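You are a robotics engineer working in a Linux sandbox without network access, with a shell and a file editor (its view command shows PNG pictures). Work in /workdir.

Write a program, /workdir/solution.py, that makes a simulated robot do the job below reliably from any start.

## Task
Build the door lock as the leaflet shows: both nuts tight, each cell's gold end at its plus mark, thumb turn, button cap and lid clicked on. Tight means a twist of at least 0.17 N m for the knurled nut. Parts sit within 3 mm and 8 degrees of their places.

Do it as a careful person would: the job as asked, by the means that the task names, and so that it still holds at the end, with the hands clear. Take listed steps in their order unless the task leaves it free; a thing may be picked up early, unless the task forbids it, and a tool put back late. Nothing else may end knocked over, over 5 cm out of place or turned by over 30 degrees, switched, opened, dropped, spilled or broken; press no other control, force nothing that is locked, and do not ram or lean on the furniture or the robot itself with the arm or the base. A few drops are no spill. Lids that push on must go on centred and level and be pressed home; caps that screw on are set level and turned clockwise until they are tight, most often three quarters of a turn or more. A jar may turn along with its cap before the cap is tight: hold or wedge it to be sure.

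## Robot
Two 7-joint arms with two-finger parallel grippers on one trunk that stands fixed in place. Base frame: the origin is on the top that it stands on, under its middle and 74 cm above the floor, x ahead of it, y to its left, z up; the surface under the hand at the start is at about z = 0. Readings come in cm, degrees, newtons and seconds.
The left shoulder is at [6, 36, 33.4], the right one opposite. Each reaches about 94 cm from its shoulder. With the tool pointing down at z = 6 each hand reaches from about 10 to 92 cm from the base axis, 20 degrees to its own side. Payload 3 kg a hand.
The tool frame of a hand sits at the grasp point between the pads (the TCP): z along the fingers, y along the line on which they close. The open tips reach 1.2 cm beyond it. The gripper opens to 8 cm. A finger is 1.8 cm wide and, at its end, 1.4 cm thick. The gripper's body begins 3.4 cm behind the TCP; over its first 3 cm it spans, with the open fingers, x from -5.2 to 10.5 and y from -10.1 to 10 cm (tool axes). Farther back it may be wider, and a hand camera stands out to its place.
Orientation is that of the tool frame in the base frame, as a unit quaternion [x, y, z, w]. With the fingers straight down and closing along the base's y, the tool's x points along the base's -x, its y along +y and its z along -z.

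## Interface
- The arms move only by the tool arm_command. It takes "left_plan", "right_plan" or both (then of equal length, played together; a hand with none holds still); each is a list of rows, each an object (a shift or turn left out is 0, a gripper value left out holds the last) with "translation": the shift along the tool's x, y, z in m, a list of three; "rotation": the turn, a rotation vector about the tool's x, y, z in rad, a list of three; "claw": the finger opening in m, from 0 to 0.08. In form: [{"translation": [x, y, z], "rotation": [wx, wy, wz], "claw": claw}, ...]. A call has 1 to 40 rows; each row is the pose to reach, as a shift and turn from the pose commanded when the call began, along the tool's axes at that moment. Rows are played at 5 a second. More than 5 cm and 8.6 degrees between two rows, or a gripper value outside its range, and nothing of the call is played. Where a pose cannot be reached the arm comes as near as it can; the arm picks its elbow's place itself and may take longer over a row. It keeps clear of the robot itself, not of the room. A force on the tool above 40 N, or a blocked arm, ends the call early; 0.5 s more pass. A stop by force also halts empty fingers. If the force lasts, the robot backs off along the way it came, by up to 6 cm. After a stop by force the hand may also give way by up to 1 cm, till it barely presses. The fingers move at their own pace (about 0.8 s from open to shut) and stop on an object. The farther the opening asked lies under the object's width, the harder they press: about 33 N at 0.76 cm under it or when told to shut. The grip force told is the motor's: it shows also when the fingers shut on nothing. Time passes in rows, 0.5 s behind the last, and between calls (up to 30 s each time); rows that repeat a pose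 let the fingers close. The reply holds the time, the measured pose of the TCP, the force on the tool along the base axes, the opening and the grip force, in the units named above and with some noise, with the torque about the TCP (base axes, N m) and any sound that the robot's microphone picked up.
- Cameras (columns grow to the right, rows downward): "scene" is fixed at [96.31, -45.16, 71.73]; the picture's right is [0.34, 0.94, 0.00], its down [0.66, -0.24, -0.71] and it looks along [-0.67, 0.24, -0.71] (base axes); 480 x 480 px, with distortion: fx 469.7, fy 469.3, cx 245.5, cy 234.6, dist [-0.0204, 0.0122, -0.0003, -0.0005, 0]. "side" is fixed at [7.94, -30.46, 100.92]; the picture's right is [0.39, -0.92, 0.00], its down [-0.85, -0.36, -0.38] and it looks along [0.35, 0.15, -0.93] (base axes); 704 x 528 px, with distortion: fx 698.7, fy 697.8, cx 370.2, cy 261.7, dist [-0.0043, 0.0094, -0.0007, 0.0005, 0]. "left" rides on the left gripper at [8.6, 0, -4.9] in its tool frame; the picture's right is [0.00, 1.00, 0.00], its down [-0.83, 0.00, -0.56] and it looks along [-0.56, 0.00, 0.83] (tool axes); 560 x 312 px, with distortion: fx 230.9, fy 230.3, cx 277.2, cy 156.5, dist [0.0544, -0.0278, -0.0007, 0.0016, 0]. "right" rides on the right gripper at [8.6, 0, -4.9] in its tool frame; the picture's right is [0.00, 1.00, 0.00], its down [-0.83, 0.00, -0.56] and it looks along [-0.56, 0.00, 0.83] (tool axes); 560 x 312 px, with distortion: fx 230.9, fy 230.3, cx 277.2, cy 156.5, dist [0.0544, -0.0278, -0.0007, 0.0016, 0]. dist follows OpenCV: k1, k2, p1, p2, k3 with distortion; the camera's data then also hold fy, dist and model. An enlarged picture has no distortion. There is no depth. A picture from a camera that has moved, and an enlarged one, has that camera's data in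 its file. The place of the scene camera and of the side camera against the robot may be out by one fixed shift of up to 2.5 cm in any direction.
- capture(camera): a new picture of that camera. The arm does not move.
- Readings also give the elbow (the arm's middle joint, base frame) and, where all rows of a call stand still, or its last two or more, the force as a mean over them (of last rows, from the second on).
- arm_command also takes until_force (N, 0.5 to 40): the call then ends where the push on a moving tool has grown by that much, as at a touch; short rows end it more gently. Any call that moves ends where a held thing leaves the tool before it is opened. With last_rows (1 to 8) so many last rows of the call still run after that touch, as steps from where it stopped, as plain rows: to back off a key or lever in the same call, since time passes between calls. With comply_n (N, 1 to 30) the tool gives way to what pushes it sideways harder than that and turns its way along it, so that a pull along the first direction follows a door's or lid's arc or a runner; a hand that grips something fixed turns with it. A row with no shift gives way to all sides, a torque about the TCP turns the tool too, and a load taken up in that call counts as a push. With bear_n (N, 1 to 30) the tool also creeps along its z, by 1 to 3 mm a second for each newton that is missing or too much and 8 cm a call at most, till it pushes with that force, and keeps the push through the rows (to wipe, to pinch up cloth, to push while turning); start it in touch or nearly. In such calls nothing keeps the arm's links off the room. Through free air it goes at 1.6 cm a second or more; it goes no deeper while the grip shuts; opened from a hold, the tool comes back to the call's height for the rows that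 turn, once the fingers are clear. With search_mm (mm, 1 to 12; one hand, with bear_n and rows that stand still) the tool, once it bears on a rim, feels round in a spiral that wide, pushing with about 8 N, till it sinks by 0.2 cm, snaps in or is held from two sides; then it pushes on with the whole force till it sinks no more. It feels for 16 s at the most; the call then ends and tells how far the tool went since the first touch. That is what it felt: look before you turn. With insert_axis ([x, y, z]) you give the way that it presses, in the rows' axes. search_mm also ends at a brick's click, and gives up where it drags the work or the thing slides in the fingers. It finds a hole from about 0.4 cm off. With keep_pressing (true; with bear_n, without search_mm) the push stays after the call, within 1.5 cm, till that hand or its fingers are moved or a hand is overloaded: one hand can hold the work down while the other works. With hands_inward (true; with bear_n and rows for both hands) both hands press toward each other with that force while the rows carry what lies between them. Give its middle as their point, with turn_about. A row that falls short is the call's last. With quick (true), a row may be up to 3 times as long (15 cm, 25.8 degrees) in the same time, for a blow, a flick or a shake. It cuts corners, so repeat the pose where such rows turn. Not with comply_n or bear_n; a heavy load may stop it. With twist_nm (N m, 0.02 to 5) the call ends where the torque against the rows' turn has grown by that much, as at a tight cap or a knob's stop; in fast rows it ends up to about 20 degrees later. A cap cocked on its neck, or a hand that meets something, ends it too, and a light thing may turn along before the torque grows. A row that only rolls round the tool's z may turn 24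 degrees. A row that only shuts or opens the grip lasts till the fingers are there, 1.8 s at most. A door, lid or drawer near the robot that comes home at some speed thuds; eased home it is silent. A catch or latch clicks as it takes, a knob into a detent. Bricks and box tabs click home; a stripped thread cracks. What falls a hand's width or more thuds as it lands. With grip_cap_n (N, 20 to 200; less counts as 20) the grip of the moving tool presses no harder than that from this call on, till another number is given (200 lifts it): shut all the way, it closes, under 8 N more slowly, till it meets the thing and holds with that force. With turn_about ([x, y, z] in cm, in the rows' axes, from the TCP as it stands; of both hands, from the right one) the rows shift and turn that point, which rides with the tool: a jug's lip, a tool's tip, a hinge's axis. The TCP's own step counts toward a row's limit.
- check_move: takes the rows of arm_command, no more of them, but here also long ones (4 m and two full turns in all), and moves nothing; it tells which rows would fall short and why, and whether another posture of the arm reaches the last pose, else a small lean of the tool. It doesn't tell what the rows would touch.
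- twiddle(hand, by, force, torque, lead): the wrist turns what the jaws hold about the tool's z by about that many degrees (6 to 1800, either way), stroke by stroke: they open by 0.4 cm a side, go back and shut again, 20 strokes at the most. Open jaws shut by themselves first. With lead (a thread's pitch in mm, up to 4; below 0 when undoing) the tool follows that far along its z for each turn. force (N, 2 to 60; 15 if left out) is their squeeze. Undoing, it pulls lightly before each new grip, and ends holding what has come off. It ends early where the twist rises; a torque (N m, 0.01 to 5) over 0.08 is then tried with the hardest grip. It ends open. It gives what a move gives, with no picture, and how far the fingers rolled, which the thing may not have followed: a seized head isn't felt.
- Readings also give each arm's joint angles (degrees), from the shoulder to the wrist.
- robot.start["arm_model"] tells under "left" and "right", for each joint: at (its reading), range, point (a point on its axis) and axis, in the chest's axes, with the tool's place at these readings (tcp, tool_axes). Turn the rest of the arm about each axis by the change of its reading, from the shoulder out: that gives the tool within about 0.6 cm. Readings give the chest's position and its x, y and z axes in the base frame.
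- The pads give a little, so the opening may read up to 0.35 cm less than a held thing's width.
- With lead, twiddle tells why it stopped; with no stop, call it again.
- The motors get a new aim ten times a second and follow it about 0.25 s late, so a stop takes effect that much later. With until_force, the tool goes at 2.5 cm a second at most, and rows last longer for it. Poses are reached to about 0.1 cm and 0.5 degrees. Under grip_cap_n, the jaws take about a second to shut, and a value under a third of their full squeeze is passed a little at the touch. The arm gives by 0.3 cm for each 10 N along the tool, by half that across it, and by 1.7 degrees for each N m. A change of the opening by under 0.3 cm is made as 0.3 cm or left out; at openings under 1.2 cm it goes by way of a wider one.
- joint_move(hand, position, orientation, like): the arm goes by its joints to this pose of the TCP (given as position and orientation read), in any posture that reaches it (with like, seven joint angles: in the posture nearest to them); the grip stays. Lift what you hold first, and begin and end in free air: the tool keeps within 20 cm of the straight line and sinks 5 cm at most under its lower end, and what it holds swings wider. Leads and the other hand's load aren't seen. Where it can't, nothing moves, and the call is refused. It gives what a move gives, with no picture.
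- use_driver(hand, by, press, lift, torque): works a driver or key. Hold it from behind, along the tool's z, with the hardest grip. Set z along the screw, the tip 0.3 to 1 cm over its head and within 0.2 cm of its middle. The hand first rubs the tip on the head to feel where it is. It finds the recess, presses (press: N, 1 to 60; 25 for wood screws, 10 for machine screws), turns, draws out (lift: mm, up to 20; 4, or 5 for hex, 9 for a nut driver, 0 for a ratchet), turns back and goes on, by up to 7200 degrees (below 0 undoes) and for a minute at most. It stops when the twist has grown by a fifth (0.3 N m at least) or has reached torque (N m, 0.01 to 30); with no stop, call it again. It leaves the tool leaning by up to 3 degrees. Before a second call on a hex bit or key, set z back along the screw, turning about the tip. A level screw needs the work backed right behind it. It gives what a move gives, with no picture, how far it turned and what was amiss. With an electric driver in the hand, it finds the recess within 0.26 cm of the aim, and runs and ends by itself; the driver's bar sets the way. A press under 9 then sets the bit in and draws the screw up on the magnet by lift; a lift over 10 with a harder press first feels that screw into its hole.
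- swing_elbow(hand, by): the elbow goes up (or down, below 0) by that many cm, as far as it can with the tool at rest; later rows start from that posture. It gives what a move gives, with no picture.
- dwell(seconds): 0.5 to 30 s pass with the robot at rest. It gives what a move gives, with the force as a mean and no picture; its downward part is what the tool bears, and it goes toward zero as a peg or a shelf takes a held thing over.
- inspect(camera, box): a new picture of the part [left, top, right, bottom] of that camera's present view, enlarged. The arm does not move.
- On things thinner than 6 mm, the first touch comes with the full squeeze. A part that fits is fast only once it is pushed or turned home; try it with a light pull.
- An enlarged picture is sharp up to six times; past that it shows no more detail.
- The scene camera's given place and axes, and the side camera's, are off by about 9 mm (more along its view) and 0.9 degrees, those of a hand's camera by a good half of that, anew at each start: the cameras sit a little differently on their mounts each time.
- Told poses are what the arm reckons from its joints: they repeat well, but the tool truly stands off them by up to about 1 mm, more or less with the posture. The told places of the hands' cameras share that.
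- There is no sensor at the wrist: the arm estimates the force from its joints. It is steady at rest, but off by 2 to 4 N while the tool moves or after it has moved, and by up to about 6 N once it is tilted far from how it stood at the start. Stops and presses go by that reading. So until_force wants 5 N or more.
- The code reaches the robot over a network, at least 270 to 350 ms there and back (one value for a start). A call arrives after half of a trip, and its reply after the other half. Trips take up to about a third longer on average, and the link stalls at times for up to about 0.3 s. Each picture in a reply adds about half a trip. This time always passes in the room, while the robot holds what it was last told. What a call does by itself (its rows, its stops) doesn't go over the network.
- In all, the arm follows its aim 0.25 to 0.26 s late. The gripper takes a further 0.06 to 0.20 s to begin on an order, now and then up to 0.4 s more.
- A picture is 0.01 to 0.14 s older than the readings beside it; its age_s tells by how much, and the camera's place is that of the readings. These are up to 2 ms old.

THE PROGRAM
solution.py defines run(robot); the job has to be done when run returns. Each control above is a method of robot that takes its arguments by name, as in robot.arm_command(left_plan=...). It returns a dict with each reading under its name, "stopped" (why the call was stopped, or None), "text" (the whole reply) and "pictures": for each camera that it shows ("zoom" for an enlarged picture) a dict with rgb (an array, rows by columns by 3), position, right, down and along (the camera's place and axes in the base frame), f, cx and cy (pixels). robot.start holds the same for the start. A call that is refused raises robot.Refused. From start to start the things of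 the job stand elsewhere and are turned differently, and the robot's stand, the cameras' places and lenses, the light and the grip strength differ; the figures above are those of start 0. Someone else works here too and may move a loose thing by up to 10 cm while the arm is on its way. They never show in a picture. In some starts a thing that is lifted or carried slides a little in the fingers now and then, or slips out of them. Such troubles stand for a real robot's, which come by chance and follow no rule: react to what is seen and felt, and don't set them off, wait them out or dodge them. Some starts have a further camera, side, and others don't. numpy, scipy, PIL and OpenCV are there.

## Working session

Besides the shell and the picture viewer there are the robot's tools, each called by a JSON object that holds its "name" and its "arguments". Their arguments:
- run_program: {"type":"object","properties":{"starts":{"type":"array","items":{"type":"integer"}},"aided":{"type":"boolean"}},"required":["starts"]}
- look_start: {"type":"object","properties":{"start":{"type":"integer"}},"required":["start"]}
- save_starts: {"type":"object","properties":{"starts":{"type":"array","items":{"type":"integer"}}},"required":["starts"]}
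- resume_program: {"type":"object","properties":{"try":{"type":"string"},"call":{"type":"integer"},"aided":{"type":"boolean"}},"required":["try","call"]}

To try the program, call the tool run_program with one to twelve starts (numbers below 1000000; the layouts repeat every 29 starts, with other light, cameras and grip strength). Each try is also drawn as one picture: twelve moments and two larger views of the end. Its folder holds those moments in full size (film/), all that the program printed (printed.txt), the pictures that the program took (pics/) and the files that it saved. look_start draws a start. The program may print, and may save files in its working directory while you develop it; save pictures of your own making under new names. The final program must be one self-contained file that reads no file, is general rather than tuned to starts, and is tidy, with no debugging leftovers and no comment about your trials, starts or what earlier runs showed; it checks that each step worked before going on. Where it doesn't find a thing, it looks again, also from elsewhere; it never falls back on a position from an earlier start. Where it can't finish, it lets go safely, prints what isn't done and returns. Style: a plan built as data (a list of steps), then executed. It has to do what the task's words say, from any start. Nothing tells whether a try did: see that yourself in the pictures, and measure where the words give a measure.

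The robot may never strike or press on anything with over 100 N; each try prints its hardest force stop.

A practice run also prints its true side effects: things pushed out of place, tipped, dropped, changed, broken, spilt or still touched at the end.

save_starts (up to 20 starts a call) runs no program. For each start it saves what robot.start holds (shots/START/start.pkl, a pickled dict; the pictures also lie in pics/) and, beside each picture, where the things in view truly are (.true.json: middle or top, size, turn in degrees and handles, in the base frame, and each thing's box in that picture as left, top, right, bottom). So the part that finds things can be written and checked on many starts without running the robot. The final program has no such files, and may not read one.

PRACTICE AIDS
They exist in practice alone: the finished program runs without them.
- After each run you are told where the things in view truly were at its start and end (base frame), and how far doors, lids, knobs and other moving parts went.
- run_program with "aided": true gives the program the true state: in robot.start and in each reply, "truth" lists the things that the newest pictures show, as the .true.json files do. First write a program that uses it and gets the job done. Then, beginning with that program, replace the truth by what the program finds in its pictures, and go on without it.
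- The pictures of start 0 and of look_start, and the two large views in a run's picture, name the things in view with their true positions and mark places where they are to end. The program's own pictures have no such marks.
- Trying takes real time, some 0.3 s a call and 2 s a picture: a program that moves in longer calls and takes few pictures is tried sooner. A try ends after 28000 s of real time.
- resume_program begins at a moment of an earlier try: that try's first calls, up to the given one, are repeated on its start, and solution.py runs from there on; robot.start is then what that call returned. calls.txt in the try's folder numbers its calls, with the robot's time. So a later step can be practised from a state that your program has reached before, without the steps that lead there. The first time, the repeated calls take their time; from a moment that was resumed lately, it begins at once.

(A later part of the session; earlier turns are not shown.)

```bash
cd /workdir && cat src/a_geom.py src/b_arm.py
```

```text
"""Builds the door lock of the leaflet with two arms and their hand cameras.

Lengths are in cm and angles in degrees unless a name says otherwise. A pose is a 4 x 4 matrix.
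"""
import itertools
from dataclasses import dataclass, replace
from functools import cache, cached_property

import cv2
import numpy as np
from scipy import ndimage
from scipy.spatial import ConvexHull
from scipy.spatial.distance import cdist
from scipy.spatial.transform import Rotation


# ---------------------------------------------------------------- poses

def pose(xyz=(0, 0, 0), yaw=0.0):
    """A shift and a turn about z."""
    c, s = np.cos(np.radians(yaw)), np.sin(np.radians(yaw))
    return np.array([[c, -s, 0, xyz[0]], [s, c, 0, xyz[1]], [0, 0, 1, xyz[2]], [0, 0, 0, 1.0]])


def shift(x=0.0, y=0.0, z=0.0):
    return pose((x, y, z))


def twist(v):
    """The pose given by three shifts and a rotation vector."""
    T = pose(v[:3])
    T[:3, :3] = cv2.Rodrigues(np.radians(np.array(v[3:6], float)))[0]
    return T


def turn(x=0.0, y=0.0, z=0.0):
    return twist([0, 0, 0, x, y, z])


def untwist(T):
    return np.r_[T[:3, 3], Rotation.from_matrix(T[:3, :3]).as_rotvec(degrees=True)]


def inv(T):
    out = np.eye(4)
    out[:3, :3] = T[:3, :3].T
    out[:3, 3] = -T[:3, :3].T @ T[:3, 3]
    return out


def apply(T, points):
    return np.asarray(points, float) @ T[:3, :3].T + T[:3, 3]


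def yaw_of(T):
    return np.degrees(np.arctan2(T[1, 0], T[0, 0]))


def wrap(angle, period=360.0):
    return (angle + period / 2) % period - period / 2


def norm(v, axis=-1):
    return np.sqrt(np.sum(np.square(v), axis=axis))


# ---------------------------------------------------------------- shapes

class Solid:
    """A convex piece of one colour. A flat one is a mark on a face that looks along `facing`.

    The outline of a piece that is not `sharp` does not show as a clean edge.
    """

    def __init__(self, points, colour, facing=None, sharp=True):
        self.points = np.array(points, float)
        self.colour, self.sharp = colour, sharp
        self.facing = None if facing is None else np.array(facing, float)
        self._planes = None

    @property
    def planes(self):
        if self._planes is None:
            self._planes = np.unique(ConvexHull(self.points).equations.round(5), axis=0)
        return self._planes

    def moved(self, T):
        facing = None if self.facing is None else T[:3, :3] @ self.facing
        out = Solid(apply(T, self.points), self.colour, facing, self.sharp)
        if facing is None:
            out._planes = self.planes @ inv(T)
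        return out

    def skin(self, spacing):
        """Points on the surface, about `spacing` apart."""
        found = []
        for a, b, c in self.points[ConvexHull(self.points).simplices]:
            n = int(max(norm(b - a), norm(c - a)) / spacing * 1.5) + 1
            u, v = np.nonzero(np.add.outer(np.arange(n + 1), np.arange(n + 1)) <= n)
            found.append(a + np.outer(u / n, b - a) + np.outer(v / n, c - a))
        found = np.vstack(found)
        found = found[np.argsort(-norm(found - self.points.mean(0)))]
        return found[np.unique(np.round(found / spacing), axis=0, return_index=True)[1]]


def circle(x, y, z, r, n=28):
    a = np.arange(n) * 2 * np.pi / n
    r = r * (1 + (np.pi / n) ** 2 / 3)
    return np.c_[x + r * np.cos(a), y + r * np.sin(a), np.full(n, z, float)]


def block(x, y, z, colour, bevel=0.0):
    """A box between the limits x, y and z, with its edges rounded by `bevel`."""
    inner = np.array(list(itertools.product(*[(lo + bevel, hi - bevel) for lo, hi in (x, y, z)])))
    if not bevel:
        return Solid(inner, colour)
    out = np.sign(inner - inner.mean(0))
    ways = np.array([w for w in itertools.product((0, 1), repeat=3) if any(w)], float)
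    ways /= norm(ways)[:, None]
    return Solid((inner[:, None] + bevel * out[:, None] * ways).reshape(-1, 3), colour)


def rod(x, y, z, r, colour, bevel=0.0):
    """An upright cylinder between the heights z, with its top edge cut by `bevel`."""
    rings = [circle(x, y, z[0], r), circle(x, y, z[1] - bevel, r)]
    return Solid(np.vstack(rings + ([circle(x, y, z[1], r - bevel)] if bevel else [])), colour)


def disc(x, y, z, r, colour):
    return Solid(circle(x, y, z, r), colour, (0, 0, 1))


def patch(x, y, z, colour, sharp=True):
    return Solid([(u, v, z) for u in x for v in y], colour, (0, 0, 1), sharp)


def placed(solids, T):
    return [s.moved(T) for s in solids]


def blocked(eye, points, solids):
    """Which of the points are hidden from the eye by any of the solids."""
    rays = points - eye
    lengths = norm(rays)
    hidden = np.zeros(len(points), bool)
    for s in solids:
        if s.facing is not None:
            continue
        middle = s.points.mean(0) - eye
        reach = np.max(norm(s.points - eye - middle))
        near = np.flatnonzero((middle @ middle - (rays @ middle / lengths) ** 2 < reach ** 2) & ~hidden)
        if len(near):
            rate = rays[near] @ s.planes[:, :3].T
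            gap = -(s.planes[:, :3] @ eye + s.planes[:, 3] + 0.008)
            t = gap / np.where(np.abs(rate) < 1e-9, 1e-9, rate)
            enter = np.where(rate < -1e-9, t, 0).max(1)
            hidden[near] = enter < np.where(rate < -1e-9, 1, t).min(1).clip(None, 1)
    return hidden


# ---------------------------------------------------------------- pictures

class Picture:
    """A picture with the model of its camera. `at` is the camera's pose: x right, y down, z ahead.

    A hand's picture also knows the pose of the tool.
    """

    def __init__(self, data):
        self.rgb = data['rgb']
        self.height, self.width = self.rgb.shape[:2]
        self.focal = np.array([data['f'], data.get('fy', data['f'])], float)
        self.centre = np.array([data['cx'], data['cy']], float)
        self.dist = np.array(data.get('dist', np.zeros(5)), float)
        self.told = pose(data['position'])
        axes = np.column_stack([data['right'], data['down'], data['along']])
        self.told[:3, :3] = Rotation.from_matrix(axes).as_matrix()
        self.at, self.tool = self.told, None
        self.shades = {}

    @cached_property
    def light(self):
        """The picture in linear light, in which blur leaves an edge in its place."""
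        return cv2.GaussianBlur((self.rgb.astype(np.float32) / 255) ** 2.2, (0, 0), 0.7)

    def pixels(self, local):
        """Where points in the camera's own frame show."""
        xy = local[..., :2] / np.maximum(local[..., 2:], 1e-2)
        if self.dist.any():
            k1, k2, p1, p2, _ = self.dist
            x, y = xy[..., 0].clip(-3, 3), xy[..., 1].clip(-3, 3)
            r2 = np.minimum(x * x + y * y, 2.3)
            gain = 1 + k1 * r2 + k2 * r2 * r2
            xy = np.stack([x * gain + 2 * p1 * x * y + p2 * (r2 + 2 * x * x),
                           y * gain + 2 * p2 * x * y + p1 * (r2 + 2 * y * y)], -1)
        return xy * self.focal + self.centre - 0.5

    def project(self, points):
        return self.pixels(apply(inv(self.at), points))

    def inside(self, uv, border=0):
        return np.all((uv >= border) & (uv <= [self.width - 1 - border, self.height - 1 - border]), axis=-1)

    def on_level(self, uv, z):
        """The points at height z that show at these pixels."""
        K = np.array([[self.focal[0], 0, self.centre[0] - 0.5], [0, self.focal[1], self.centre[1] - 0.5], [0, 0, 1]])
        xy = cv2.undistortPoints(np.array(uv, float).reshape(-1, 1, 2), K, self.dist)[:, 0]
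        rays = np.c_[xy, np.ones(len(xy))] @ self.at[:3, :3].T
        return self.at[:3, 3] + rays * ((z - self.at[2, 3]) / np.minimum(rays[:, 2], -1e-3))[:, None]


def tone(light):
    """Brightness with the dark tones spread, for judging contrast."""
    return np.sqrt(255 * light ** (1 / 2.2) + 12)


def sample(image, uv):
    return cv2.remap(image, uv[..., 0].astype(np.float32), uv[..., 1].astype(np.float32), cv2.INTER_LINEAR,
                     borderMode=cv2.BORDER_REPLICATE)


# ---------------------------------------------------------------- the arms
# Joint angles are kept in the right arm's sense; the left arm reads its roll joints the other way.

HANDS = ('left', 'right')
OTHER = {'left': 'right', 'right': 'left'}
SHOULDER = {'left': np.array([6.0, 36.0, 33.4]), 'right': np.array([6.0, -36.0, 33.4])}
SENSE = {'left': np.array([-1, 1, -1, 1, -1, 1, -1.0]), 'right': np.ones(7)}
MIRROR = {'left': np.array([1, -1, 1.0]), 'right': np.ones(3)}
JOINT_RANGE = np.array([[-164, 164], [-99, 99], [-164, 164], [6, 174], [-164, 164], [-33, 179], [-209, 119.0]])
LIMITS = {h: np.sort(JOINT_RANGE * SENSE[h][:, None], axis=1) for h in HANDS}
LINKS = np.array([[0, 0, 0], [0, 0, 0], [0, 0, 31.6], [8.25, 0, 0], [-8.25, 0, 38.4], [0, 0, 0], [-8.8, 0, 0]])
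AXES = (2, 1, 2, 1, 2, 1, 2)
TOOL_LENGTH = 20.7
POINTING_DOWN = turn(y=180)
MOUNT = shift(8.6, 0, -4.9) @ turn(y=-34.2) @ turn(z=90)
TIP = 1.2
EMPTY_HAND = 4.0
CARRY_HEIGHT = 16.0

# Spheres (x, y, z, radius) that cover each link in its own frame; the last list is in the tool frame.
LINK_SPHERES = [
    [(0, -7.3, 0, 5.8), (0, -3, 0, 5.8), (0, -4, -7, 5.6), (0, -1, -12.5, 5.6), (0, 0, -17, 5.8)],
    [(0, 7.3, 0, 5.8), (0, 3, 0, 5.8), (0, 4, 7, 5.6), (0, 1, 12.5, 5.6), (0, 0, 17, 5.8)],
    [(0, 0, -10, 5.8), (3, 2, -4.5, 5.8), (8.25, 6, 0, 5.5), (8.25, 2, 0, 5.7)],
    [(0, -2, 0, 5.7), (0, -6, 0, 5.5), (-5.2, -2, 4.5, 5.8), (-8.25, 0, 10, 5.8)],
    [(0, 0, -23, 5.8), (0, 3, -18.5, 5.3), (0, 6.5, -14, 3.8), (0, 8.3, -10, 3.5), (0, 9.3, -6, 3.7),
     (0, 8.3, 0, 5), (0, 4.5, 0, 5.2)],
    [(0, -0.8, 0, 5.2), (-4.5, 0, -0.5, 5.2), (-8.8, 0, -4, 5), (-8.8, 0, 1, 5)],
    [(0, 0, -13, 4.8), (0, -6, -12.3, 3), (0, 0, -7, 3.5), (0, 4, -6.7, 3.3), (0, -4, -6.7, 3.3),
     (0, 7.7, -6.3, 3), (0, -7.7, -6.3, 3), (0, 7.7, -9.5, 3), (0, -7.7, -9.5, 3),
     (-4, 0, -6, 2.5), (-4, 0, -9, 2.5), (5.3, 0, -8, 1.5), (8.8, 0, -5.9, 2.5)],
]
SPHERE_LINK = np.concatenate([[k] * len(s) for k, s in enumerate(LINK_SPHERES)])
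SPHERES = np.vstack(LINK_SPHERES)
SPHERES[SPHERE_LINK == 6, 2] += TOOL_LENGTH
FOOT_SPHERES = np.array([(0, 0, 10, 5.9), (0.3, 0, 3, 7.2), (-6, 0, 5, 7.5), (-3, 5, -1, 5), (-3, -5, -1, 5),
                         (-10.5, 4.5, 0, 5.8), (-10.5, -4.5, 0, 5.8)])
MAST_SPHERES = np.array([(0, 0, 2.5, 5.6), (3, 0, 9.5, 4.4), (-2, 0, 9.5, 4.4), (-7, 0, 9.5, 4.4)]
                        + [(0.23 * (12 - z), 0, z, 2.8) for z in np.arange(14, 76, 3.5)] + [(-17, 0, 85, 13)])
STAND_SPHERES = np.vstack([MAST_SPHERES] + [FOOT_SPHERES + [*SHOULDER[h][:2], 0, 0] for h in HANDS])


def rotations(axis, angles):
    """Rotation matrices about y (axis 1) or z (axis 2)."""
    c, s = np.cos(np.radians(angles)), np.sin(np.radians(angles))
    R = np.zeros(np.shape(angles) + (3, 3))
    i, j = (2, 0) if axis == 1 else (0, 1)
    R[..., axis, axis], R[..., i, i], R[..., j, j], R[..., j, i], R[..., i, j] = 1, c, c, s, -s
    return R


def link_frames(hand, q):
    """Axes (n, 7, 3, 3) and origins (n, 7, 3) of the links for postures q (n, 7)."""
    R, p = np.eye(3), np.tile(SHOULDER[hand], (len(q), 1))
    axes, origins = [], []
    for k in range(7):
        p = p + R @ LINKS[k]
        R = R @ rotations(AXES[k], q[:, k])
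        axes.append(R)
        origins.append(p)
    return np.stack(axes, 1), np.stack(origins, 1)


def tool_pose(hand, q):
    R, p = link_frames(hand, np.array([q]))
    T = pose(p[0, 6] + TOOL_LENGTH * R[0, 6, :, 2])
    T[:3, :3] = R[0, 6]
    return T


def tool_points(hand, q):
    R, p = link_frames(hand, q)
    return p[:, 6] + TOOL_LENGTH * R[:, 6, :, 2]


def tool_at(xyz, yaw=0.0, lean=0.0):
    """The tool pointing down, camera behind it as seen along `yaw`, tips leant toward the camera's side."""
    return pose(xyz, yaw) @ POINTING_DOWN @ turn(y=lean)


def postures(hand, T, step=4.0):
    """All postures that give this tool pose, for rolls of the last joint `step` apart."""
    q7 = np.tile(np.arange(*LIMITS[hand][6], step), 2)
    branch = np.repeat([1, -1], len(q7) // 2)
    R6 = T[:3, :3] @ rotations(2, -q7)
    back = SHOULDER[hand] - (apply(T, [0, 0, -TOOL_LENGTH]) - R6 @ LINKS[6])
    upper, fore = LINKS[2] + LINKS[3], LINKS[4]
    with np.errstate(invalid='ignore'):
        bend = np.arccos((norm(back) ** 2 - upper @ upper - fore @ fore) / (2 * norm(upper) * norm(fore)))
        q4 = np.degrees(bend + np.arctan2(upper[0], upper[2]) - np.arctan2(fore[0], fore[2]))
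        v4 = -(rotations(1, -q4) @ upper + fore)
        v6 = np.einsum('nji,nj->ni', R6, back)
        q6 = np.degrees(branch * np.arccos(v4[:, 2] / np.hypot(v6[:, 0], v6[:, 2])) - np.arctan2(v6[:, 0], v6[:, 2]))
    v5 = np.einsum('nij,nj->ni', rotations(1, q6), v6)
    q5 = np.degrees(np.arctan2(0, v4[:, 0]) - np.arctan2(v5[:, 1], v5[:, 0]))
    R3 = R6 @ rotations(1, -q6) @ rotations(2, -q5) @ rotations(1, -q4)
    q1 = np.degrees(np.arctan2(R3[:, 1, 2], R3[:, 0, 2]))
    q2 = np.degrees(np.arccos(R3[:, 2, 2].clip(-1, 1)))
    q3 = np.degrees(np.arctan2(R3[:, 2, 1], -R3[:, 2, 0]))
    q = np.vstack([np.c_[wrap(np.c_[q1 + flip, sign * q2, q3 + flip, q4, q5, q6]), q7]
                   for sign, flip in ((1, 0), (-1, 180))])
    return q[limit_room(hand, q) > 0]


def limit_room(hand, q):
    return np.minimum(q - LIMITS[hand][:, 0], LIMITS[hand][:, 1] - q).min(-1)


def follow(hand, q, T, steps=4):
    """The postures through which the least joint motion takes the tool straight to T."""
    start = tool_pose(hand, q)
    path = [np.array(q, float)]
    for k in range(1, steps + 1):
        goal, q = between(start, T, k / steps), path[-1].copy()
        for _ in range(3):
            R, p = (a[0] for a in link_frames(hand, q[None]))
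            tcp = p[6] + TOOL_LENGTH * R[6, :, 2]
            axes = R[np.arange(7), :, AXES]
            J = np.c_[np.cross(axes, tcp - p), 30 * axes].T
            miss = np.r_[goal[:3, 3] - tcp, 30 * cv2.Rodrigues(goal[:3, :3] @ R[6].T)[0][:, 0]]
            q += np.degrees(J.T @ np.linalg.solve(J @ J.T + 0.01 * np.eye(6), miss))
        path.append(q)


def between(A, B, share):
    return A @ twist(untwist(inv(A) @ B) * share)


def sphere_centres(hand, q):
    R, p = link_frames(hand, q)
    return np.einsum('nkij,kj->nki', R[:, SPHERE_LINK], SPHERES[:, :3] * MIRROR[hand]) + p[:, SPHERE_LINK]
```

```bash
cd /workdir && cat src/c_motion.py
```

```text
# ---------------------------------------------------------------- moving clear of things

class Trouble(Exception):
    """A step did not work; the program may try it again."""


SELF_PAIRS = np.array([(i, j) for i, j in itertools.combinations(range(len(SPHERES)), 2)
                       if SPHERE_LINK[j] - SPHERE_LINK[i] >= 4
                       or SPHERE_LINK[i] == 4 and SPHERE_LINK[j] == 6 and SPHERES[i, 2] < -5])
JOINT_WEIGHT = np.array([1, 1, 1, 1, 0.6, 0.6, 0.35])


class Room:
    """What the links must keep clear of: the robot itself, the table, walls and tall things."""

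    def __init__(self):
        self.walls = np.zeros((0, 4))
        self.tall = []
        self.posture, self.parked = {}, {}

    def furnish(self, base, leaflet):
        """Sets the walls behind and beside the work, and a place for each arm to wait that is far from the work."""
        feet = apply(inv(base), list(SHOULDER.values()))[:, 0]
        back = apply(inv(base), leaflet[:3, 3])[1] + 17
        self.walls = np.array([(0, -1, 0, back), (1, 0, 0, max(64, 14 - feet.min())),
                               (-1, 0, 0, max(64, 14 + feet.max()))]) @ inv(base)
        self.tall = [LEAFLET_STAND.moved(leaflet)]
        places = [*itertools.product(range(-40, 41, 16), range(-20, 21, 10)), *itertools.product((-9, 0, 9), (-4, 4))]
        tools = [base @ tool_at((x, y, 5), yaw) for x, y in places for yaw in range(0, 360, 90)]
        self.parked = {}
        self.parked = {hand: self.waiting_posture(hand, tools) for hand in HANDS}

    def waiting_posture(self, hand, tools):
        """The posture that is least in the way of the other arm at these tool poses."""
        theirs = np.vstack([self.choices(OTHER[hand], T)[0][:1] for T in tools])
        centres = sphere_centres(OTHER[hand], theirs)
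        options = [(np.inf, self.posture[hand])]
        for way, (out, height) in itertools.product(range(-135, 136, 15), ((30, 50), (40, 45), (50, 45))):
            q, cost = self.choices(hand, tool_at(SHOULDER[hand] * [1, 1, 0] + apply(pose(yaw=way), [out, 0, height]), way))
            if len(q) and self.clearance(hand, q[:1], {})[0] > 4:
                gaps = cdist(centres.reshape(-1, 3), sphere_centres(hand, q[:1])[0]).reshape(len(theirs), -1).min(1)
                options.append((cost[0] + abs(way) / 45 + 8 * np.clip(26 - gaps, 0, 14).mean(), q[0]))
        return min(options, key=lambda option: option[0])[1]

    def clearance(self, hand, q, others, load=0.0):
        """The least gap of each posture, with the other arm as in `others` and a ball of radius `load` in hand."""
        centres, radii, links = sphere_centres(hand, q), SPHERES[:, 3], SPHERE_LINK
        i, j = SELF_PAIRS.T
        gaps = [norm(centres[:, i] - centres[:, j]) - radii[i] - radii[j] + 0.5, centres[..., 2] - radii + 2]
        if load:
            centres = np.concatenate([centres, tool_points(hand, q)[:, None]], 1)
            radii, links = np.r_[radii, load], np.r_[links, 6]
        fixed = STAND_SPHERES
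        if OTHER[hand] in others:
            other = sphere_centres(OTHER[hand], others[OTHER[hand]][None])[0]
            fixed = np.vstack([fixed, np.c_[other, SPHERES[:, 3] + 1.5]])
        outer = links >= 2
        apart = cdist(centres[:, outer].reshape(-1, 3), fixed[:, :3]) - fixed[:, 3]
        gaps.append(apart.min(1).reshape(len(q), -1) - radii[outer])
        gaps += [centres[:, outer] @ wall[:3] + wall[3] - radii[outer] for wall in self.walls]
        gaps += [(centres @ s.planes[:, :3].T + s.planes[:, 3]).max(-1) - radii for s in self.tall]
        return np.concatenate(gaps, 1).min(1)

    def strain(self, hand, q):
        """How awkward each posture is; infinite where it is out of range or too near to something."""
        spare, gap = limit_room(hand, q), self.clearance(hand, q, self.parked)
        cost = ((q[:, 2] / 50) ** 2 + (q[:, 4] / 60) ** 2 + 25 / spare.clip(1) + 6 / gap.clip(0.5, 8)
                + (np.minimum(q[:, 3] - 60, 0) / 15) ** 2)
        return np.where((spare > 3) & (gap > 0.7), cost, np.inf)

    def choices(self, hand, T):
        """Free postures for a tool pose with their costs, the most comfortable first."""
        q = postures(hand, T)
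        q = q[(limit_room(hand, q) > 4) & (np.abs(q[:, 2]) < 100) & (np.abs(q[:, 4]) < 120) & (q[:, 3] > 35)]
        cost = self.strain(hand, q) if len(q) else np.zeros(0)
        order = np.argsort(cost)[:np.isfinite(cost).sum()]
        return q[order], cost[order]

    def route(self, hand, start, goal, load):
        """Postures through which straight joint moves lead to the goal, well above the work."""
        ends = np.array([start, goal])
        need = min(2.5, self.clearance(hand, ends, self.posture, load).min() - 0.3)
        floor = min(CARRY_HEIGHT, tool_points(hand, ends)[:, 2].min()) - 1.5

        def free(a, b):
            q = np.linspace(a, b, 2 + int(np.abs(JOINT_WEIGHT * (b - a)).max() / 2))
            level = link_frames(hand, q)[0][:, 6, 2, 2].max() < -0.2
            return (level and tool_points(hand, q)[:, 2].min() > floor
                    and self.clearance(hand, q, self.posture, load).min() > need)

        if free(start, goal):
            return [goal]
        random = np.random.default_rng(0)
        trees = [[[start]], [[goal]]]
        for attempt in range(2500):
            aim = random.normal(start + random.random() * (goal - start), (15 + attempt / 25) * JOINT_WEIGHT)
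            aim = aim.clip(LIMITS[hand][:, 0] + 5, LIMITS[hand][:, 1] - 5)
            grown = []
            for tree in trees:
                path = min(tree, key=lambda p: norm(JOINT_WEIGHT * (p[-1] - aim)))
                for share in (1.0, 0.3):
                    step = path[-1] + share * (aim - path[-1])
                    if free(path[-1], step):
                        tree.append(path + [step])
                        grown += [tree[-1]] * (share == 1)
                        break
            if len(grown) == 2:
                path, short = grown[0] + grown[1][-2::-1], [start]
                while len(path) > 1:
                    path = path[next((k for k in range(len(path) - 1, 1, -1) if free(path[0], path[k])), 1):]
                    short.append(path[0])
                return short[1:]
        raise Trouble(f'no free way for the {hand} arm')


class Arm:
    """One arm with its hand and camera."""

    def __init__(self, name, link, room):
        self.name, self.link, self.room = name, link, room
        self.lens = Picture(link.robot.start['pictures'][name])
        self.mount = np.eye(4)
        self.load = EMPTY_HAND
        self.aim = self.at

    def reading(self, key):
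        return np.array(self.link.readings[f'{self.name}_{key}'], float)

    @property
    def at(self):
        T = pose(self.reading('position'))
        T[:3, :3] = Rotation.from_quat(self.reading('orientation')).as_matrix()
        return T

    @property
    def q(self):
        return self.reading('joint angles') * SENSE[self.name]

    @property
    def width(self):
        return float(self.reading('gripper_width'))

    def play(self, rows, **options):
        return self.link.call('arm_command', **{f'{self.name}_plan': rows}, **options)

    def line(self, goal, pace=2.5, claw=None, **options):
        """Goes straight, `pace` cm a row; tells why it was stopped, if it was."""
        move = untwist(inv(self.aim) @ goal)
        count = int(np.clip(np.ceil(max(norm(move[:3]) / pace, norm(move[3:]) / 7)), 1, 40))
        grip = {} if claw is None else {'claw': float(np.clip(claw, 0, 8)) / 100}
        stopped = self.play([{'translation': (move[:3] * k / count / 100).tolist(),
                              'rotation': np.radians(move[3:] * k / count).tolist(), **grip}
                             for k in range(1, count + 1)], **options)['stopped']
        self.aim = self.at if stopped else goal
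        return stopped

    def grip(self, opening, **options):
        self.play([{'claw': float(np.clip(opening, 0, 8)) / 100}], **options)
        return self.width

    def travel(self, goal):
        """Goes by the joints to a posture, on a way that is clear."""
        for target in self.room.route(self.name, self.q, goal, self.load):
            start = self.q
            way = tool_points(self.name, np.linspace(start, target, 9))
            bow = norm(way - np.linspace(way[0], way[-1], 9)).max()
            pieces = 1 + int(max(np.sqrt(bow / 5), np.abs(JOINT_WEIGHT * (target - start)).max() / 70))
            for q in np.linspace(start, target, pieces + 1)[1:]:
                T = tool_pose(self.name, q)
                reply = self.link.call('joint_move', hand=self.name, position=T[:3, 3].tolist(),
                                       orientation=Rotation.from_matrix(T[:3, :3]).as_quat().tolist(),
                                       like=(q * SENSE[self.name]).tolist())
                self.aim = T
                if reply['stopped'] or norm(self.at[:3, 3] - T[:3, 3]) > 2:
                    self.aim = self.at
                    raise Trouble(f'the {self.name} arm was stopped on its way')

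    def picture(self, box=None):
        if box is None:
            data = self.link.call('capture', camera=self.name)['pictures'][self.name]
        else:
            data = self.link.call('inspect', camera=self.name, box=[int(round(b)) for b in box])['pictures']['zoom']
        picture = Picture(data)
        picture.tool = picture.told @ inv(MOUNT)
        picture.tool[:3, 3] = self.reading('position')
        picture.at = picture.tool @ MOUNT @ self.mount
        return picture

    def close_up(self, points, most=4.0):
        """A picture enlarged to just hold these points."""
        self.lens.at = self.at @ MOUNT @ self.mount
        size = np.array([self.lens.width, self.lens.height])
        uv = self.lens.project(points).clip(0, size)
        half = size / 2 * np.clip(np.max((np.ptp(uv, axis=0) + 16) / size), 1 / most, 1)
        middle = np.clip((uv.min(0) + uv.max(0)) / 2, half, size - half)
        return self.picture(np.r_[middle - half, middle + half])


class Link:
    """The robot, with its newest readings."""

    def __init__(self, robot, room):
        self.robot, self.room, self.readings = robot, room, {}
        self.note(robot.start)

    def note(self, reply):
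        self.readings.update(reply)
        for hand in HANDS:
            self.room.posture[hand] = np.array(self.readings[f'{hand}_joint angles'], float) * SENSE[hand]

    def call(self, control, **arguments):
        try:
            reply = getattr(self.robot, control)(**arguments)
        except self.robot.Refused as refusal:
            raise Trouble(f'{control} was refused: {refusal}') from None
        self.note(reply)
        return reply
```

```bash
cd /workdir && cat src/d_shapes.py
```

```text
# ---------------------------------------------------------------- the lock and its parts
# A part's frame lies on its underside. The base's frame lies on the table, x toward the bolt, y toward the leaflet.

DECK = 1.57
SLOTS = (-9.0, -7.2, -5.4, -3.6)
STUDS = ((-0.7, 0.5), (9.3, 4.0))
SPINDLE, POST, RING, BOLT_PIN, CRADLE = (4.2, 1.0), (7.1, 1.7), (6.8, 4.25), (6.4, -2.4), (1.0, 3.2)
STEM = (-3.5, -3.6)


def slab(x, y, z, colour, side=None):
    """A box whose top face shows as a face of its own."""
    return [block(x, y, z, colour if side is None else side), patch(x, y, z[1], colour)]


def peg(x, y, z, r, colour, bevel=0.0, side=None):
    return [rod(x, y, z, r, colour if side is None else side, bevel), disc(x, y, z[1], r - bevel, colour)]


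def roller(axis, span, z, r, colour):
    """A cylinder that lies along x (axis 0) or y (axis 1) at height z."""
    return rod(0, 0, span, r, colour).moved(shift(z=z) @ (turn(x=-90) if axis else turn(y=90)))


def base_shape():
    solids = [block((-13.12, 13.6), (-7.38, 7.38), (0, 1.2), 'grey', 0.1)]
    solids += slab((-10.7, 10.7), (-5.9, 5.9), (1.2, DECK), 'steel', '')
    solids += [rod(x, y, (1.2, 1.28), 0.37, '') for x in (-12.17, 12.6) for y in (-6.4, 6.4)]
    solids += [patch((-10.04, -2.55), (-2.55, 2.55), DECK, 'black')]
    solids += [block((x - 0.15, x + 0.15), (-2.55, 2.55), (DECK, 2.2), 'black') for x in np.arange(-9.9, -2, 1.8)]
    for side in (-1, 1):
        section = ((2.95, DECK), (2.95, 2.56), (2.55, DECK), (2.55, 2.26))
        solids.append(Solid([(x, side * y, z) for x in (-10.04, -2.55) for y, z in section], 'black'))
        solids.append(block((9.0, 9.94), sorted(BOLT_PIN[1] + side * np.array([1.05, 1.35])), (DECK, 2.12), ''))
        end = CRADLE[0] + side * np.array([1.75, 1.45, 0.8])
        solids.append(block(sorted(end[:2]), (1.95, 4.45), (DECK, 1.92), 'black'))
        solids += [block(sorted(end[1:]), y, (DECK, 1.92), 'black') for y in ((1.95, 2.25), (4.15, 4.45))]
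        x = 1.3 + side * 1.9
        solids += [rod(x, -4.4, (DECK, 2.12), 0.4, 'gold'), rod(x, -4.4, (2.12, 2.86), 0.17, 'gold', 0.05)]
    solids += [rod(*RING, (DECK, 1.95), 1.05, 'black'), disc(*RING, 1.95, 0.75, '')]
    solids += [block((-0.3, 2.9), (-2.2, -1.7), (DECK, 2.12), 'black')]
    solids += peg(*BOLT_PIN, (DECK, 2.62), 0.3, '', 0.1)
    for at, collar, step, r, top in [(STUDS[0], 0.42, 4.58, 0.295, 5.84), (STUDS[1], 0.42, 4.58, 0.295, 5.84),
                                     (SPINDLE, 0.6, 2.12, 0.295, 6.64), (POST, 0.5, 2.12, 0.245, 3.85)]:
        solids += [rod(*at, (DECK, step), collar, '')] + peg(*at, (step, top), r, '', 0.1)
    return solids


def plus_mark(slot, end):
    return patch((SLOTS[slot] - 0.73, SLOTS[slot] + 0.73), (0.87 * end, 2.5 * end), DECK + 0.01, 'gold')


def gear_shape(root, hub, bore, colour):
    return ([Solid(rod(0, 0, (0, 0.55), root + 0.13, colour).points, colour, sharp=False), disc(0, 0, 0.6, root, colour)]
            + peg(0, 0, (0.6, 1.6), hub, colour) + [disc(0, 0, 1.6, bore, '')])


def finger_marks(opening):
    """The sides of both fingers that face the camera, in the tool frame."""
    return [Solid([(0.87, side * (opening / 2 + y), z) for y in span for z in (-0.545, 1.115)], colour, (1, 0, 0))
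            for side in (-1, 1) for span, colour in (((0.0, 0.936), 'black'), ((0.936, 1.433), 'white'))]


def hand_boxes(opening, closing_to=None):
    """Boxes (low and high corner, tool frame) round fingers, body and camera."""
    inner = (opening if closing_to is None else closing_to) / 2
    boxes = [((-3.2, -10.3, -13), (3.2, 10.3, -3.4)), ((-5.3, -3, -13), (-3.2, 3, -5.2)),
             ((6.3, -2.3, -9), (11, 2.3, -3.6))]
    for x, thick, z in ((0.9, 1.44, (-0.55, TIP)), (1.07, 1.9, (-1.6, -0.55)), (1.07, 2.65, (-3.4, -1.6))):
        boxes += [((-x, inner, z[0]), (x, opening / 2 + thick, z[1])), ((-x, -opening / 2 - thick, z[0]), (x, -inner, z[1]))]
    return np.array(boxes, float)


def finger_solids(opening):
    return [block(*box.T, '') for box in hand_boxes(opening)[3:]]


@dataclass
class Grip:
    """Where the fingertips come to on a part, the width there, and the turns of the hand that suit."""
    tips: tuple
    width: float
    yaws: tuple = (0, 180)


@dataclass(eq=False)
class Kind:
    """A kind of part. It looks the same when turned by `period`; the first grip is the one for fitting it."""
    name: str
    solids: list
    period: float = 360
    grips: tuple = ()

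    @cached_property
    def points(self):
        return np.vstack([s.points for s in self.solids])

    @cached_property
    def radius(self):
        return norm(self.points[:, :2]).max()

    @cached_property
    def height(self):
        return self.points[:, 2].max()

    @cached_property
    def skin(self):
        """Points all over the surface."""
        return np.vstack([s.skin(0.25 + self.radius / 40) for s in self.solids if s.facing is None])


ROUND = 15
BASE = Kind('base', base_shape())
CELL = Kind('cell', [roller(1, (-2.5, 0.9), 0.7, 0.7, 'teal'), roller(1, (0.9, 2.36), 0.7, 0.7, 'gold'),
                     roller(1, (2.36, 2.5), 0.7, 0.22, '')],
            360, (Grip((0, 0, 0.55), 5.0), Grip((0, 0, 0.3), 1.4, (90, 270)),
                  Grip((0, 1.4, 0.3), 1.4, (90, 270)), Grip((0, -1.4, 0.3), 1.4, (90, 270))))
BUZZER = Kind('buzzer', [rod(0, 0, (0, 1.3), 0.69, 'black'), disc(0, 0, 1.3, 0.14, '')],
              ROUND, (Grip((0, 0, 0.6), 1.4, (0,)),))
BOLT = Kind('bolt', slab((-3.17, 1.86), (-1, 1), (0, 1.2), 'steel', '')
            + [block((1.86, 3.2), (-0.98, 0.98), (0, 1.3), 'gold', 0.2), disc(-2.14, 0, 1.2, 0.38, '')],
            360, (Grip((-0.5, 0, 0.6), 2.0), Grip((1.5, 0, 0.4), 2.0), Grip((-2, 0, 0.4), 2.0),
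                  Grip((0, 0, 0.4), 6.4, (90, 270))))
BOARD = Kind('board', slab((-2.49, 2.49), (-1.79, 1.79), (0, 0.17), 'board')
             + [block((-0.95, 0.95), (-0.9, 0.5), (0.17, 1.6), 'blue', 0.08),
                block((1.55, 2.24), (0.2, 1.4), (0.17, 0.67), 'white'),
                block((-2.15, -1.25), (0.35, 1.25), (0.17, 0.33), 'black')]
             + [disc(x, -1.18, 0.17, 0.26, '') for x in (-1.9, 1.9)],
             360, (Grip((0, -0.2, 0.55), 1.4), Grip((0, -0.2, 0.85), 1.9, (90, 270))))
MOTOR = Kind('motor', [block((-1.4, 1.4), (-0.89, 0.89), (0, 1.7), '', 0.28),
                       patch((-0.6, 1.1), (-0.6, 0.6), 1.7, 'steel', False), patch((-1.19, -0.6), (-0.6, 0.6), 1.71, 'red'),
                       roller(0, (1.4, 2.0), 0.88, 0.15, ''), roller(0, (2.0, 3.63), 0.88, 0.36, 'white')],
             360, (Grip((0.1, 0, 0.7), 1.8), Grip((1.1, 0, 0.4), 5.0, (90, 270))))
LARGE_GEAR = Kind('large gear', gear_shape(1.65, 0.85, 0.34, 'white'), ROUND, (Grip((0, 0, 0.78), 1.7, (0,)),))
SMALL_GEAR = Kind('small gear', gear_shape(1.07, 0.65, 0.29, 'orange'), ROUND, (Grip((0, 0, 0.82), 1.3, (0,)),))
COVER = Kind('cover', slab((-6.29, 6.29), (-5.79, 5.79), (0, 3.4), 'steel', '')
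             + peg(-0.1, 1, (3.4, 4.5), 2.1, 'steel', side='') + [disc(-0.1, 1, 4.5, 0.38, 'hole')]
             + [disc(x - 4.3, y, 3.4, 0.4, 'hole') for x, y in STUDS] + peg(*STEM, (3.4, 4.0), 0.4, 'white', 0.08),
             360, (Grip((-0.1, 1, 3.58), 4.2, tuple(range(0, 360, 15))),))
NUT = Kind('nut', [rod(0, 0, (0, 0.37), 0.7, ''), rod(0, 0, (0.37, 1.36), 1.21, 'gold'),
                   disc(0, 0, 1.4, 1.17, 'gold'), disc(0, 0, 1.4, 0.33, '')],
           ROUND, (Grip((0, 0, 0.55), 2.4, (0,)),))
CAP = Kind('button cap', peg(0, 0, (0, 1.2), 0.945, 'red', 0.1), ROUND, (Grip((0, 0, 0.4), 1.9, (0,)),))
TURN = Kind('thumb turn', [rod(0, 0, (0, 0.7), 1.49, 'black'), block((-1.69, 1.69), (-0.445, 0.445), (0.67, 2.2), 'black', 0.28)],
            180, (Grip((0, 0, 0.95), 0.9, (0,)), Grip((0, 0, 1.0), 3.4, (90,))))
LID = Kind('lid', [block((-4.14, 4.14), (-3.34, 3.34), (-0.1, 2.19), 'black', 0.28),
                   block((-1.7, 1.7), (-0.6, 0.6), (2.0, 3.2), 'grey', 0.2)],
           180, (Grip((0, 0, 2.38), 1.2, (0,)), Grip((0, 0, 2.38), 3.4, (90,))))
RACK = Kind('rack', [block((-7.3, 7.3), (-1.5, 1.5), (0, 0.5), 'wood')]
            + [block((x + side - 0.15, x + side + 0.15), (-1.5, 1.5), (0.5, 0.9), 'wood')
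               for x in (-5.7, -1.9, 1.9, 5.7) for side in (-0.9, 0.9)], 180)
SHEET = turn(x=61.5)
LEAFLET = Kind('leaflet', placed([patch((-21, 21), (0, 30.2), 0, 'paper')]
                                 + [patch(x, y, 0.01, 'print') for x, y in (((5.3, 17.8), (1.5, 8.4)), ((-8, 1), (3.8, 7.8)),
                                                                           ((-17.2, -14), (4.2, 6.4)))], SHEET))
LEAFLET_STAND = Solid([(x, y, z) for x in (-21, 21) for y, z in ((0, 0), (14.4, 26.6), (20, 26.6), (20, 0))], '')
```

```bash
cd /workdir && cat src/e_vision.py src/f_bench.py
```

```text
# ---------------------------------------------------------------- finding things by their colours
# A colour is a range of brightness, red and blue (logs, against green), all taken against the table top's colour.

COLOURS = {
    'black': ((-9, -1.05), (-0.35, 0.3), (-0.3, 0.3)),
    'hole': ((-9, -0.9), (-1, 1), (-1, 1)),
    'grey': ((-0.9, 0.3), (0.0, 0.2), (0.1, 0.3)),
    'steel': ((-0.85, 0.9), (0.07, 0.22), (0.05, 0.26)),
    'white': ((-0.15, 0.9), (0.08, 0.24), (-0.02, 0.18)),
    'paper': ((-0.9, 0.9), (0.08, 0.26), (-0.05, 0.18)),
    'print': ((-9, -0.5), (-0.1, 0.4), (-0.1, 0.3)),
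    'gold': ((-1.7, 0.8), (0.12, 0.48), (-1.6, -0.14)),
    'wood': ((-0.9, 0.5), (0.24, 0.55), (-0.5, -0.12)),
    'orange': ((-1.6, 0.2), (0.56, 1.3), (-1.7, -0.4)),
    'red': ((-1.4, 0.3), (0.5, 1.9), (-0.25, 0.2)),
    'teal': ((-1.4, 0.2), (-1.4, -0.3), (0.05, 0.35)),
    'blue': ((-1.8, 0.2), (-1.3, -0.1), (0.45, 1.2)),
    'board': ((-2.3, -0.35), (-1.7, -0.35), (-0.8, -0.08)),
}


def shade(picture, colour):
    """How well each pixel has this colour, from 0 to 1."""
    if not picture.shades:
        logs = np.log(cv2.GaussianBlur(picture.rgb.astype(np.float32), (0, 0), 0.6) + 4)
        few = logs[::3, ::3].reshape(-1, 3)
        green = few[:, 1] - (few[:, 0] + few[:, 2]) / 2
        top = few[(green > 0.07) & (green < 0.3) & (few[:, 1] > 4.2)]
        logs -= np.median(top, axis=0) if len(top) > 0.03 * len(few) else np.log([150, 172, 152])
        light, red, blue = logs.mean(2), logs[..., 0] - logs[..., 1], logs[..., 2] - logs[..., 1]
        picture.shades['tones'] = light, red, blue
        dark = np.clip(-light, 0, 1.5)
        picture.shades['table'] = np.min([(0.095 - (red + blue) / 2) / 0.04, (0.15 + 0.08 * dark - np.abs(red - blue)) / 0.05,
                                          ((red + blue) / 2 + 0.16 + 0.15 * dark) / 0.06, (light + 1.5) / 0.4],
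                                         axis=0).clip(0, 1)
    if colour not in picture.shades:
        tones, table = picture.shades['tones'], picture.shades['table']
        beyond = [np.maximum(lo - value, value - hi) / soft
                  for value, (lo, hi), soft in zip(tones, COLOURS[colour], (0.3, 0.06, 0.06))]
        own = (1 - np.max(beyond, axis=0)).clip(0, 1)
        picture.shades[colour] = own if colour in ('black', 'hole', 'print') else np.maximum(own, 0.25) * (1 - 0.9 * table)
    return picture.shades[colour]


@cache
def probes(kind):
    """Points by colour on what shows of a kind from above, and points that ring its outline."""
    cell = kind.radius / 50
    corner = kind.points.min(0)[:2] - 22 * cell
    size = ((np.ptp(kind.points, axis=0)[1::-1]) / cell).astype(int) + 45
    which = np.zeros(size, np.uint8)
    for k, solid in enumerate(kind.solids):
        rim = cv2.convexHull(((solid.points[:, :2] - corner) / cell * 16).astype(np.int32))
        cv2.fillConvexPoly(which, rim, k + 1, shift=4)

    def spread(mask, count):
        xy = np.c_[columns, rows] * cell + corner
        chosen, gap = [0], norm(xy - xy[0])
        while len(chosen) < min(count, len(xy)):
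            chosen.append(gap.argmax())
            gap = np.minimum(gap, norm(xy - xy[chosen[-1]]))
        return xy[chosen], rows[chosen], columns[chosen]

    def height(k, xy):
        solid = kind.solids[k]
        up = solid.planes if solid.facing is None else np.array([np.r_[solid.facing, -solid.facing @ solid.points[0]]])
        up = up[up[:, 2] > 0.05]
        return np.min(-(up[:, :2] @ xy + up[:, 3]) / up[:, 2])

    inner = {}
    for colour in sorted({s.colour for s in kind.solids} - {''}):
        mask = np.isin(which, [k + 1 for k, s in enumerate(kind.solids) if s.colour == colour])
        depth = ndimage.distance_transform_edt(mask) * cell
        if mask.any():
            count = int(np.clip(np.sqrt(mask.sum()) / 2.5, 4, 30))
            xy, rows, columns = spread(depth >= min(0.15 + kind.radius / 30, 0.6 * depth.max()), count)
            inner[colour] = np.c_[xy, [height(k - 1, p) for k, p in zip(which[rows, columns], xy)]]
    away, nearest = ndimage.distance_transform_edt(which == 0, return_indices=True)
    xy, rows, columns = spread(np.abs(away - min(0.25 / cell + 2, 20)) < 1, 24)
    tops = [max(height(which[r, c] - 1, np.array([c, r]) * cell + corner), 0) for r, c in nearest[:, rows, columns].T]
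    return inner, np.c_[xy, np.zeros(len(xy))], np.c_[xy, tops]


def match(picture, kind, places, z=0.0):
    """How well the picture shows this kind standing at each place (x, y, yaw), from 0 to 1."""
    view = inv(picture.at).astype(np.float32)
    c, s = (f(np.radians(places[:, 2:])).astype(np.float32) for f in (np.cos, np.sin))
    x, y = places[:, :1].astype(np.float32), places[:, 1:2].astype(np.float32)

    def seen(colour, p):
        p = p.astype(np.float32)
        world = np.stack([x + c * p[:, 0] - s * p[:, 1], y + s * p[:, 0] + c * p[:, 1], 0 * x + z + p[:, 2]], -1)
        uv = picture.pixels(world @ view[:3, :3].T + view[:3, 3]).astype(np.float32)
        return np.vstack([cv2.remap(shade(picture, colour), part, None, cv2.INTER_LINEAR)
                          for part in np.array_split(uv, 1 + len(uv) // 30000)])

    inner, low, high = probes(kind)
    shares = [seen(colour, p).mean(1) for colour, p in inner.items()]
    weights = np.sqrt([len(p) for p in inner.values()])
    inside = np.exp(np.average(np.log(np.array(shares) * 0.9 + 0.1), axis=0, weights=weights))
    return inside * (0.2 + 0.8 * np.maximum(seen('table', low), seen('table', high)).mean(1))


def spot(picture, kind, middle, reach, count=1, yaws=None):
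    """The best matches (score, pose) of a kind within reach of a point on the table."""
    step = max(0.25, kind.radius / 9)
    line = np.arange(-reach, reach + step / 2, step)
    grid = np.stack(np.meshgrid(line, line), -1).reshape(-1, 2) + np.asarray(middle)[:2]
    inner = probes(kind)[0]
    colour = min(inner, key=lambda name: (name in ('hole', 'white', 'steel', 'grey', 'paper', 'gold'), -len(inner[name])))
    key = inner[colour][norm(inner[colour] - inner[colour].mean(0)).argmin()]
    local = apply(inv(picture.at), np.c_[grid, np.full(len(grid), key[2])])
    uv = picture.pixels(local)
    ahead = picture.inside(uv) & (local[:, 2] > 3)
    seeds = grid[ahead][shade(picture, colour)[tuple(np.rint(uv[ahead, ::-1]).astype(int).T)] > 0.55]
    seeds = seeds[::1 + len(seeds) // 2500]
    places = np.vstack([np.c_[seeds - pose(yaw=yaw)[:2, :2] @ key[:2], np.full(len(seeds), yaw)]
                        for yaw in (np.arange(0, kind.period, ROUND) if yaws is None else yaws)])
    found = []
    scores = match(picture, kind, places) if len(places) else np.zeros(0)
    while len(found) < count + 1 and len(scores) and scores.max() > 0.2:
        best = places[scores.argmax()]
        scores[norm(places[:, :2] - best[:2]) < min(kind.radius, 1.2 + kind.radius / 4)] = 0
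        for scale in (1, 0.5, 0.25):
            near = best + scale * np.array(list(itertools.product(
                step * np.arange(-2, 3) / 2, step * np.arange(-2, 3) / 2, [0] if kind.period == ROUND else [-8, -4, 0, 4, 8])))
            value = match(picture, kind, near)
            best = np.average(near, axis=0, weights=np.exp((value - value.max()) / 0.01))
        found.append((float(value.max()), pose((*best[:2], 0), best[2])))
    return sorted(found, key=lambda item: -item[0])


# ---------------------------------------------------------------- fitting a shape to the edges in pictures

def outline(picture, solids, T, hiding):
    """Points on the edges that should show, and the edges' normals in the picture."""
    view = inv(picture.at) @ T
    eye = inv(view)[:3, 3]
    points, normals = [np.zeros((0, 3))], [np.zeros((0, 2))]
    for solid in solids:
        local = apply(view, solid.points)
        toward = eye - solid.points[0]
        if not solid.sharp or local[:, 2].min() < 0.5 or solid.facing is not None and toward @ solid.facing < 0.15 * norm(toward):
            continue
        flat = local[:, :2] / local[:, 2:] * picture.focal
        first = cv2.convexHull(flat.astype(np.float32), returnPoints=False)[:, 0]
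        second = np.roll(first, -1)
        run = flat[second] - flat[first]
        ends = np.r_[0, np.cumsum(norm(run))]
        at = np.arange(2, ends[-1], max(4, ends[-1] / 250))
        side = np.searchsorted(ends, at) - 1
        share = ((at - ends[side]) / norm(run[side]))[:, None]
        points.append(solid.points[first[side]] * (1 - share) + solid.points[second[side]] * share)
        normals.append(run[side, ::-1] * [1, -1] / norm(run[side])[:, None])
    points, normals = np.vstack(points), np.vstack(normals)
    local = apply(view, points)
    keep = picture.inside(picture.pixels(local), 4) & (norm(local[:, :2]) < 1.5 * local[:, 2])
    keep[keep] = ~blocked(eye, points[keep], solids)
    keep[keep] = ~blocked(picture.at[:3, 3], apply(T, points[keep]), hiding)
    return points[keep], normals[keep]


def nearest_edges(picture, uv, normals, reach):
    """The offsets along the normals of the best edges within `reach` pixels, and their contrast."""
    pitch = max(0.5, reach.max() / 30)
    lag = max(1, round(1 / pitch))
    steps = np.arange(-int(reach.max() / pitch) - lag - 1, int(reach.max() / pitch) + lag + 2) * pitch
    along = normals[:, ::-1] * [-1, 1]
    profile = sum(sample(picture.light, (uv + k * along)[:, None] + steps[:, None] * normals[:, None]) for k in (-1, 0, 1)) / 3
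    rise, contrast = (norm(p[:, 2 * lag:] - p[:, :-2 * lag]) for p in (profile, tone(profile)))
    steps = steps[lag:-lag]
    peaks = contrast[:, 1:-1] * (rise[:, 1:-1] >= rise[:, :-2]) * (rise[:, 1:-1] > rise[:, 2:])
    peaks *= np.abs(steps[1:-1]) <= reach[:, None]
    best = np.argmax(np.sqrt(peaks) * np.exp(-(steps[1:-1] / reach[:, None]) ** 2), axis=1)
    rows = np.arange(len(uv))
    before, top, after = (rise[rows, best + k] for k in range(3))
    between_steps = (0.5 * (before - after) / np.minimum(before - 2 * top + after, -1e-9)).clip(-0.5, 0.5)
    return steps[best + 1] + pitch * between_steps, peaks[rows, best]


def fit(views, solids, guess, spread, reach=0.3, start=None):
    """The pose that lays a shape on the edges of the views (picture, solids in the way), and the share of edges found.

    `spread` tells how far the pose may be off the guess, along and about the shape's axes.
    """
    T = guess if start is None else start
    trust = 1 / np.square(np.array(spread, float))
    found = 0.0
    for span in np.geomspace(reach, 0.06, 3 + int(np.log2(reach / 0.06) * 1.5)):
        slopes, misses, weights, scales, hits = [], [], [], [], []
        for picture, hiding in views:
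            points, normals = outline(picture, solids, T, hiding)
            if len(points) < 8:
                continue
            view = inv(picture.at) @ T
            local = apply(view, points)
            uv, size = picture.pixels(local), local[:, 2] / picture.focal[0]
            offset, contrast = nearest_edges(picture, uv, normals, np.maximum(span / size, 1.6))
            moves = [picture.pixels(apply(view @ twist(v), points)) - uv for v in 1e-3 * np.eye(6)]
            slopes.append(np.array([(m * normals).sum(1) * size / 1e-3 for m in moves]).T)
            misses.append(offset * size)
            scales.append(np.maximum(span / 3.5, 0.6 * size))
            hits.append(contrast > 0.6)
            weights.append(hits[-1] * np.minimum(contrast / 2, 1) * min(1, 150 / len(points)) / (0.03 ** 2 + size ** 2 / 2))
        if not slopes:
            return T, 0.0
        J, miss, weight, scale, hit = (np.concatenate(a) for a in (slopes, misses, weights, scales, hits))
        step, off = np.zeros(6), untwist(inv(guess) @ T)
        for ease in (3, 2, 1.5, 1, 1, 1):
            w = weight / (1 + ((miss - J @ step) / (ease * scale)) ** 2) ** 2
            step = np.linalg.solve(J.T @ (J * w[:, None]) + np.diag(trust), J.T @ (w * miss) - trust * off)
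        T = T @ twist(step)
        found = float(np.mean(hit & (np.abs(miss - J @ step) < scale + 0.02)))
    return T, found


# ---------------------------------------------------------------- how a hand's camera sits on its mount

def mount_by_fingers(picture, opening, mount=None):
    """The camera's offset from its told pose that lays the fingers on their edges in the picture."""
    tool, marks = picture.tool, finger_marks(opening)
    if mount is None:
        offsets = np.stack(np.mgrid[-1.6:1.6:33j, -1.6:1.6:33j, -2.6:2.6:27j], -1).reshape(-1, 1, 3)
        picture.at, tones = tool @ MOUNT, tone(picture.light)
        points, normals = (a[::3] for a in outline(picture, marks, tool, []))
        uv = picture.pixels(apply(inv(MOUNT), points) - offsets)
        rise = norm(sample(tones, uv + 1.5 * normals) - sample(tones, uv - 1.5 * normals))
        pads, backs = (picture.pixels(apply(inv(MOUNT), np.vstack([(m.points + m.points.mean(0)) / 2 for m in marks[k::2]]))
                                      - offsets) for k in (0, 1))
        contrast = sample(tones[..., 1], backs).min(1) - sample(tones[..., 1], pads).max(1)
        mount = shift(*offsets[(np.minimum(rise, 4).mean(1) + np.minimum(contrast, 2) / 2).argmax(), 0])
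    picture.at = tool @ MOUNT @ mount
    seen, found = fit([(picture, [])], marks, tool, (1, 1, 1, 0.01, 0.01, 2), 0.15)
    return inv(MOUNT) @ inv(seen) @ picture.at, found


def mount_by_base(picture, base):
    """The camera's offset with its tilt and height set right, given the pose in which it sees the base."""
    fingers = shift(*picture.tool[:3, 3])
    level = pose(yaw=yaw_of(base)) @ inv(base)
    level[:3, 3] = 0
    right = fingers @ level @ inv(fingers)
    return inv(picture.tool @ MOUNT) @ shift(z=-(right @ base)[2, 3]) @ right @ picture.at


# ---------------------------------------------------------------- what lies where

@dataclass(eq=False)
class Thing:
    kind: Kind
    at: np.ndarray
    fitted: bool = False

    @property
    def solids(self):
        return placed(self.kind.solids, self.at)

    @property
    def points(self):
        return apply(self.at, self.kind.points)

    @property
    def xy(self):
        return self.at[:2, 3]


class Bench:
    """The things on the table, as last seen."""

    def __init__(self):
        self.things = []

    def first(self, kind):
        return next((t for t in self.things if t.kind is kind), None)

    def loose(self, kind):
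        return [t for t in self.things if t.kind is kind and not t.fitted]

    def near(self, xy, reach, without=()):
        return [t for t in self.things if t not in without and norm(t.xy - xy[:2]) < reach + t.kind.radius]

    def solids(self, xy, reach, without=()):
        return [s for t in self.near(xy, reach, without) for s in t.solids]

    def skin(self, xy, reach, without=()):
        return np.vstack([np.zeros((0, 3))] + [apply(t.at, t.kind.skin) for t in self.near(xy, reach, without)
                                               if t.kind is not LEAFLET])
```

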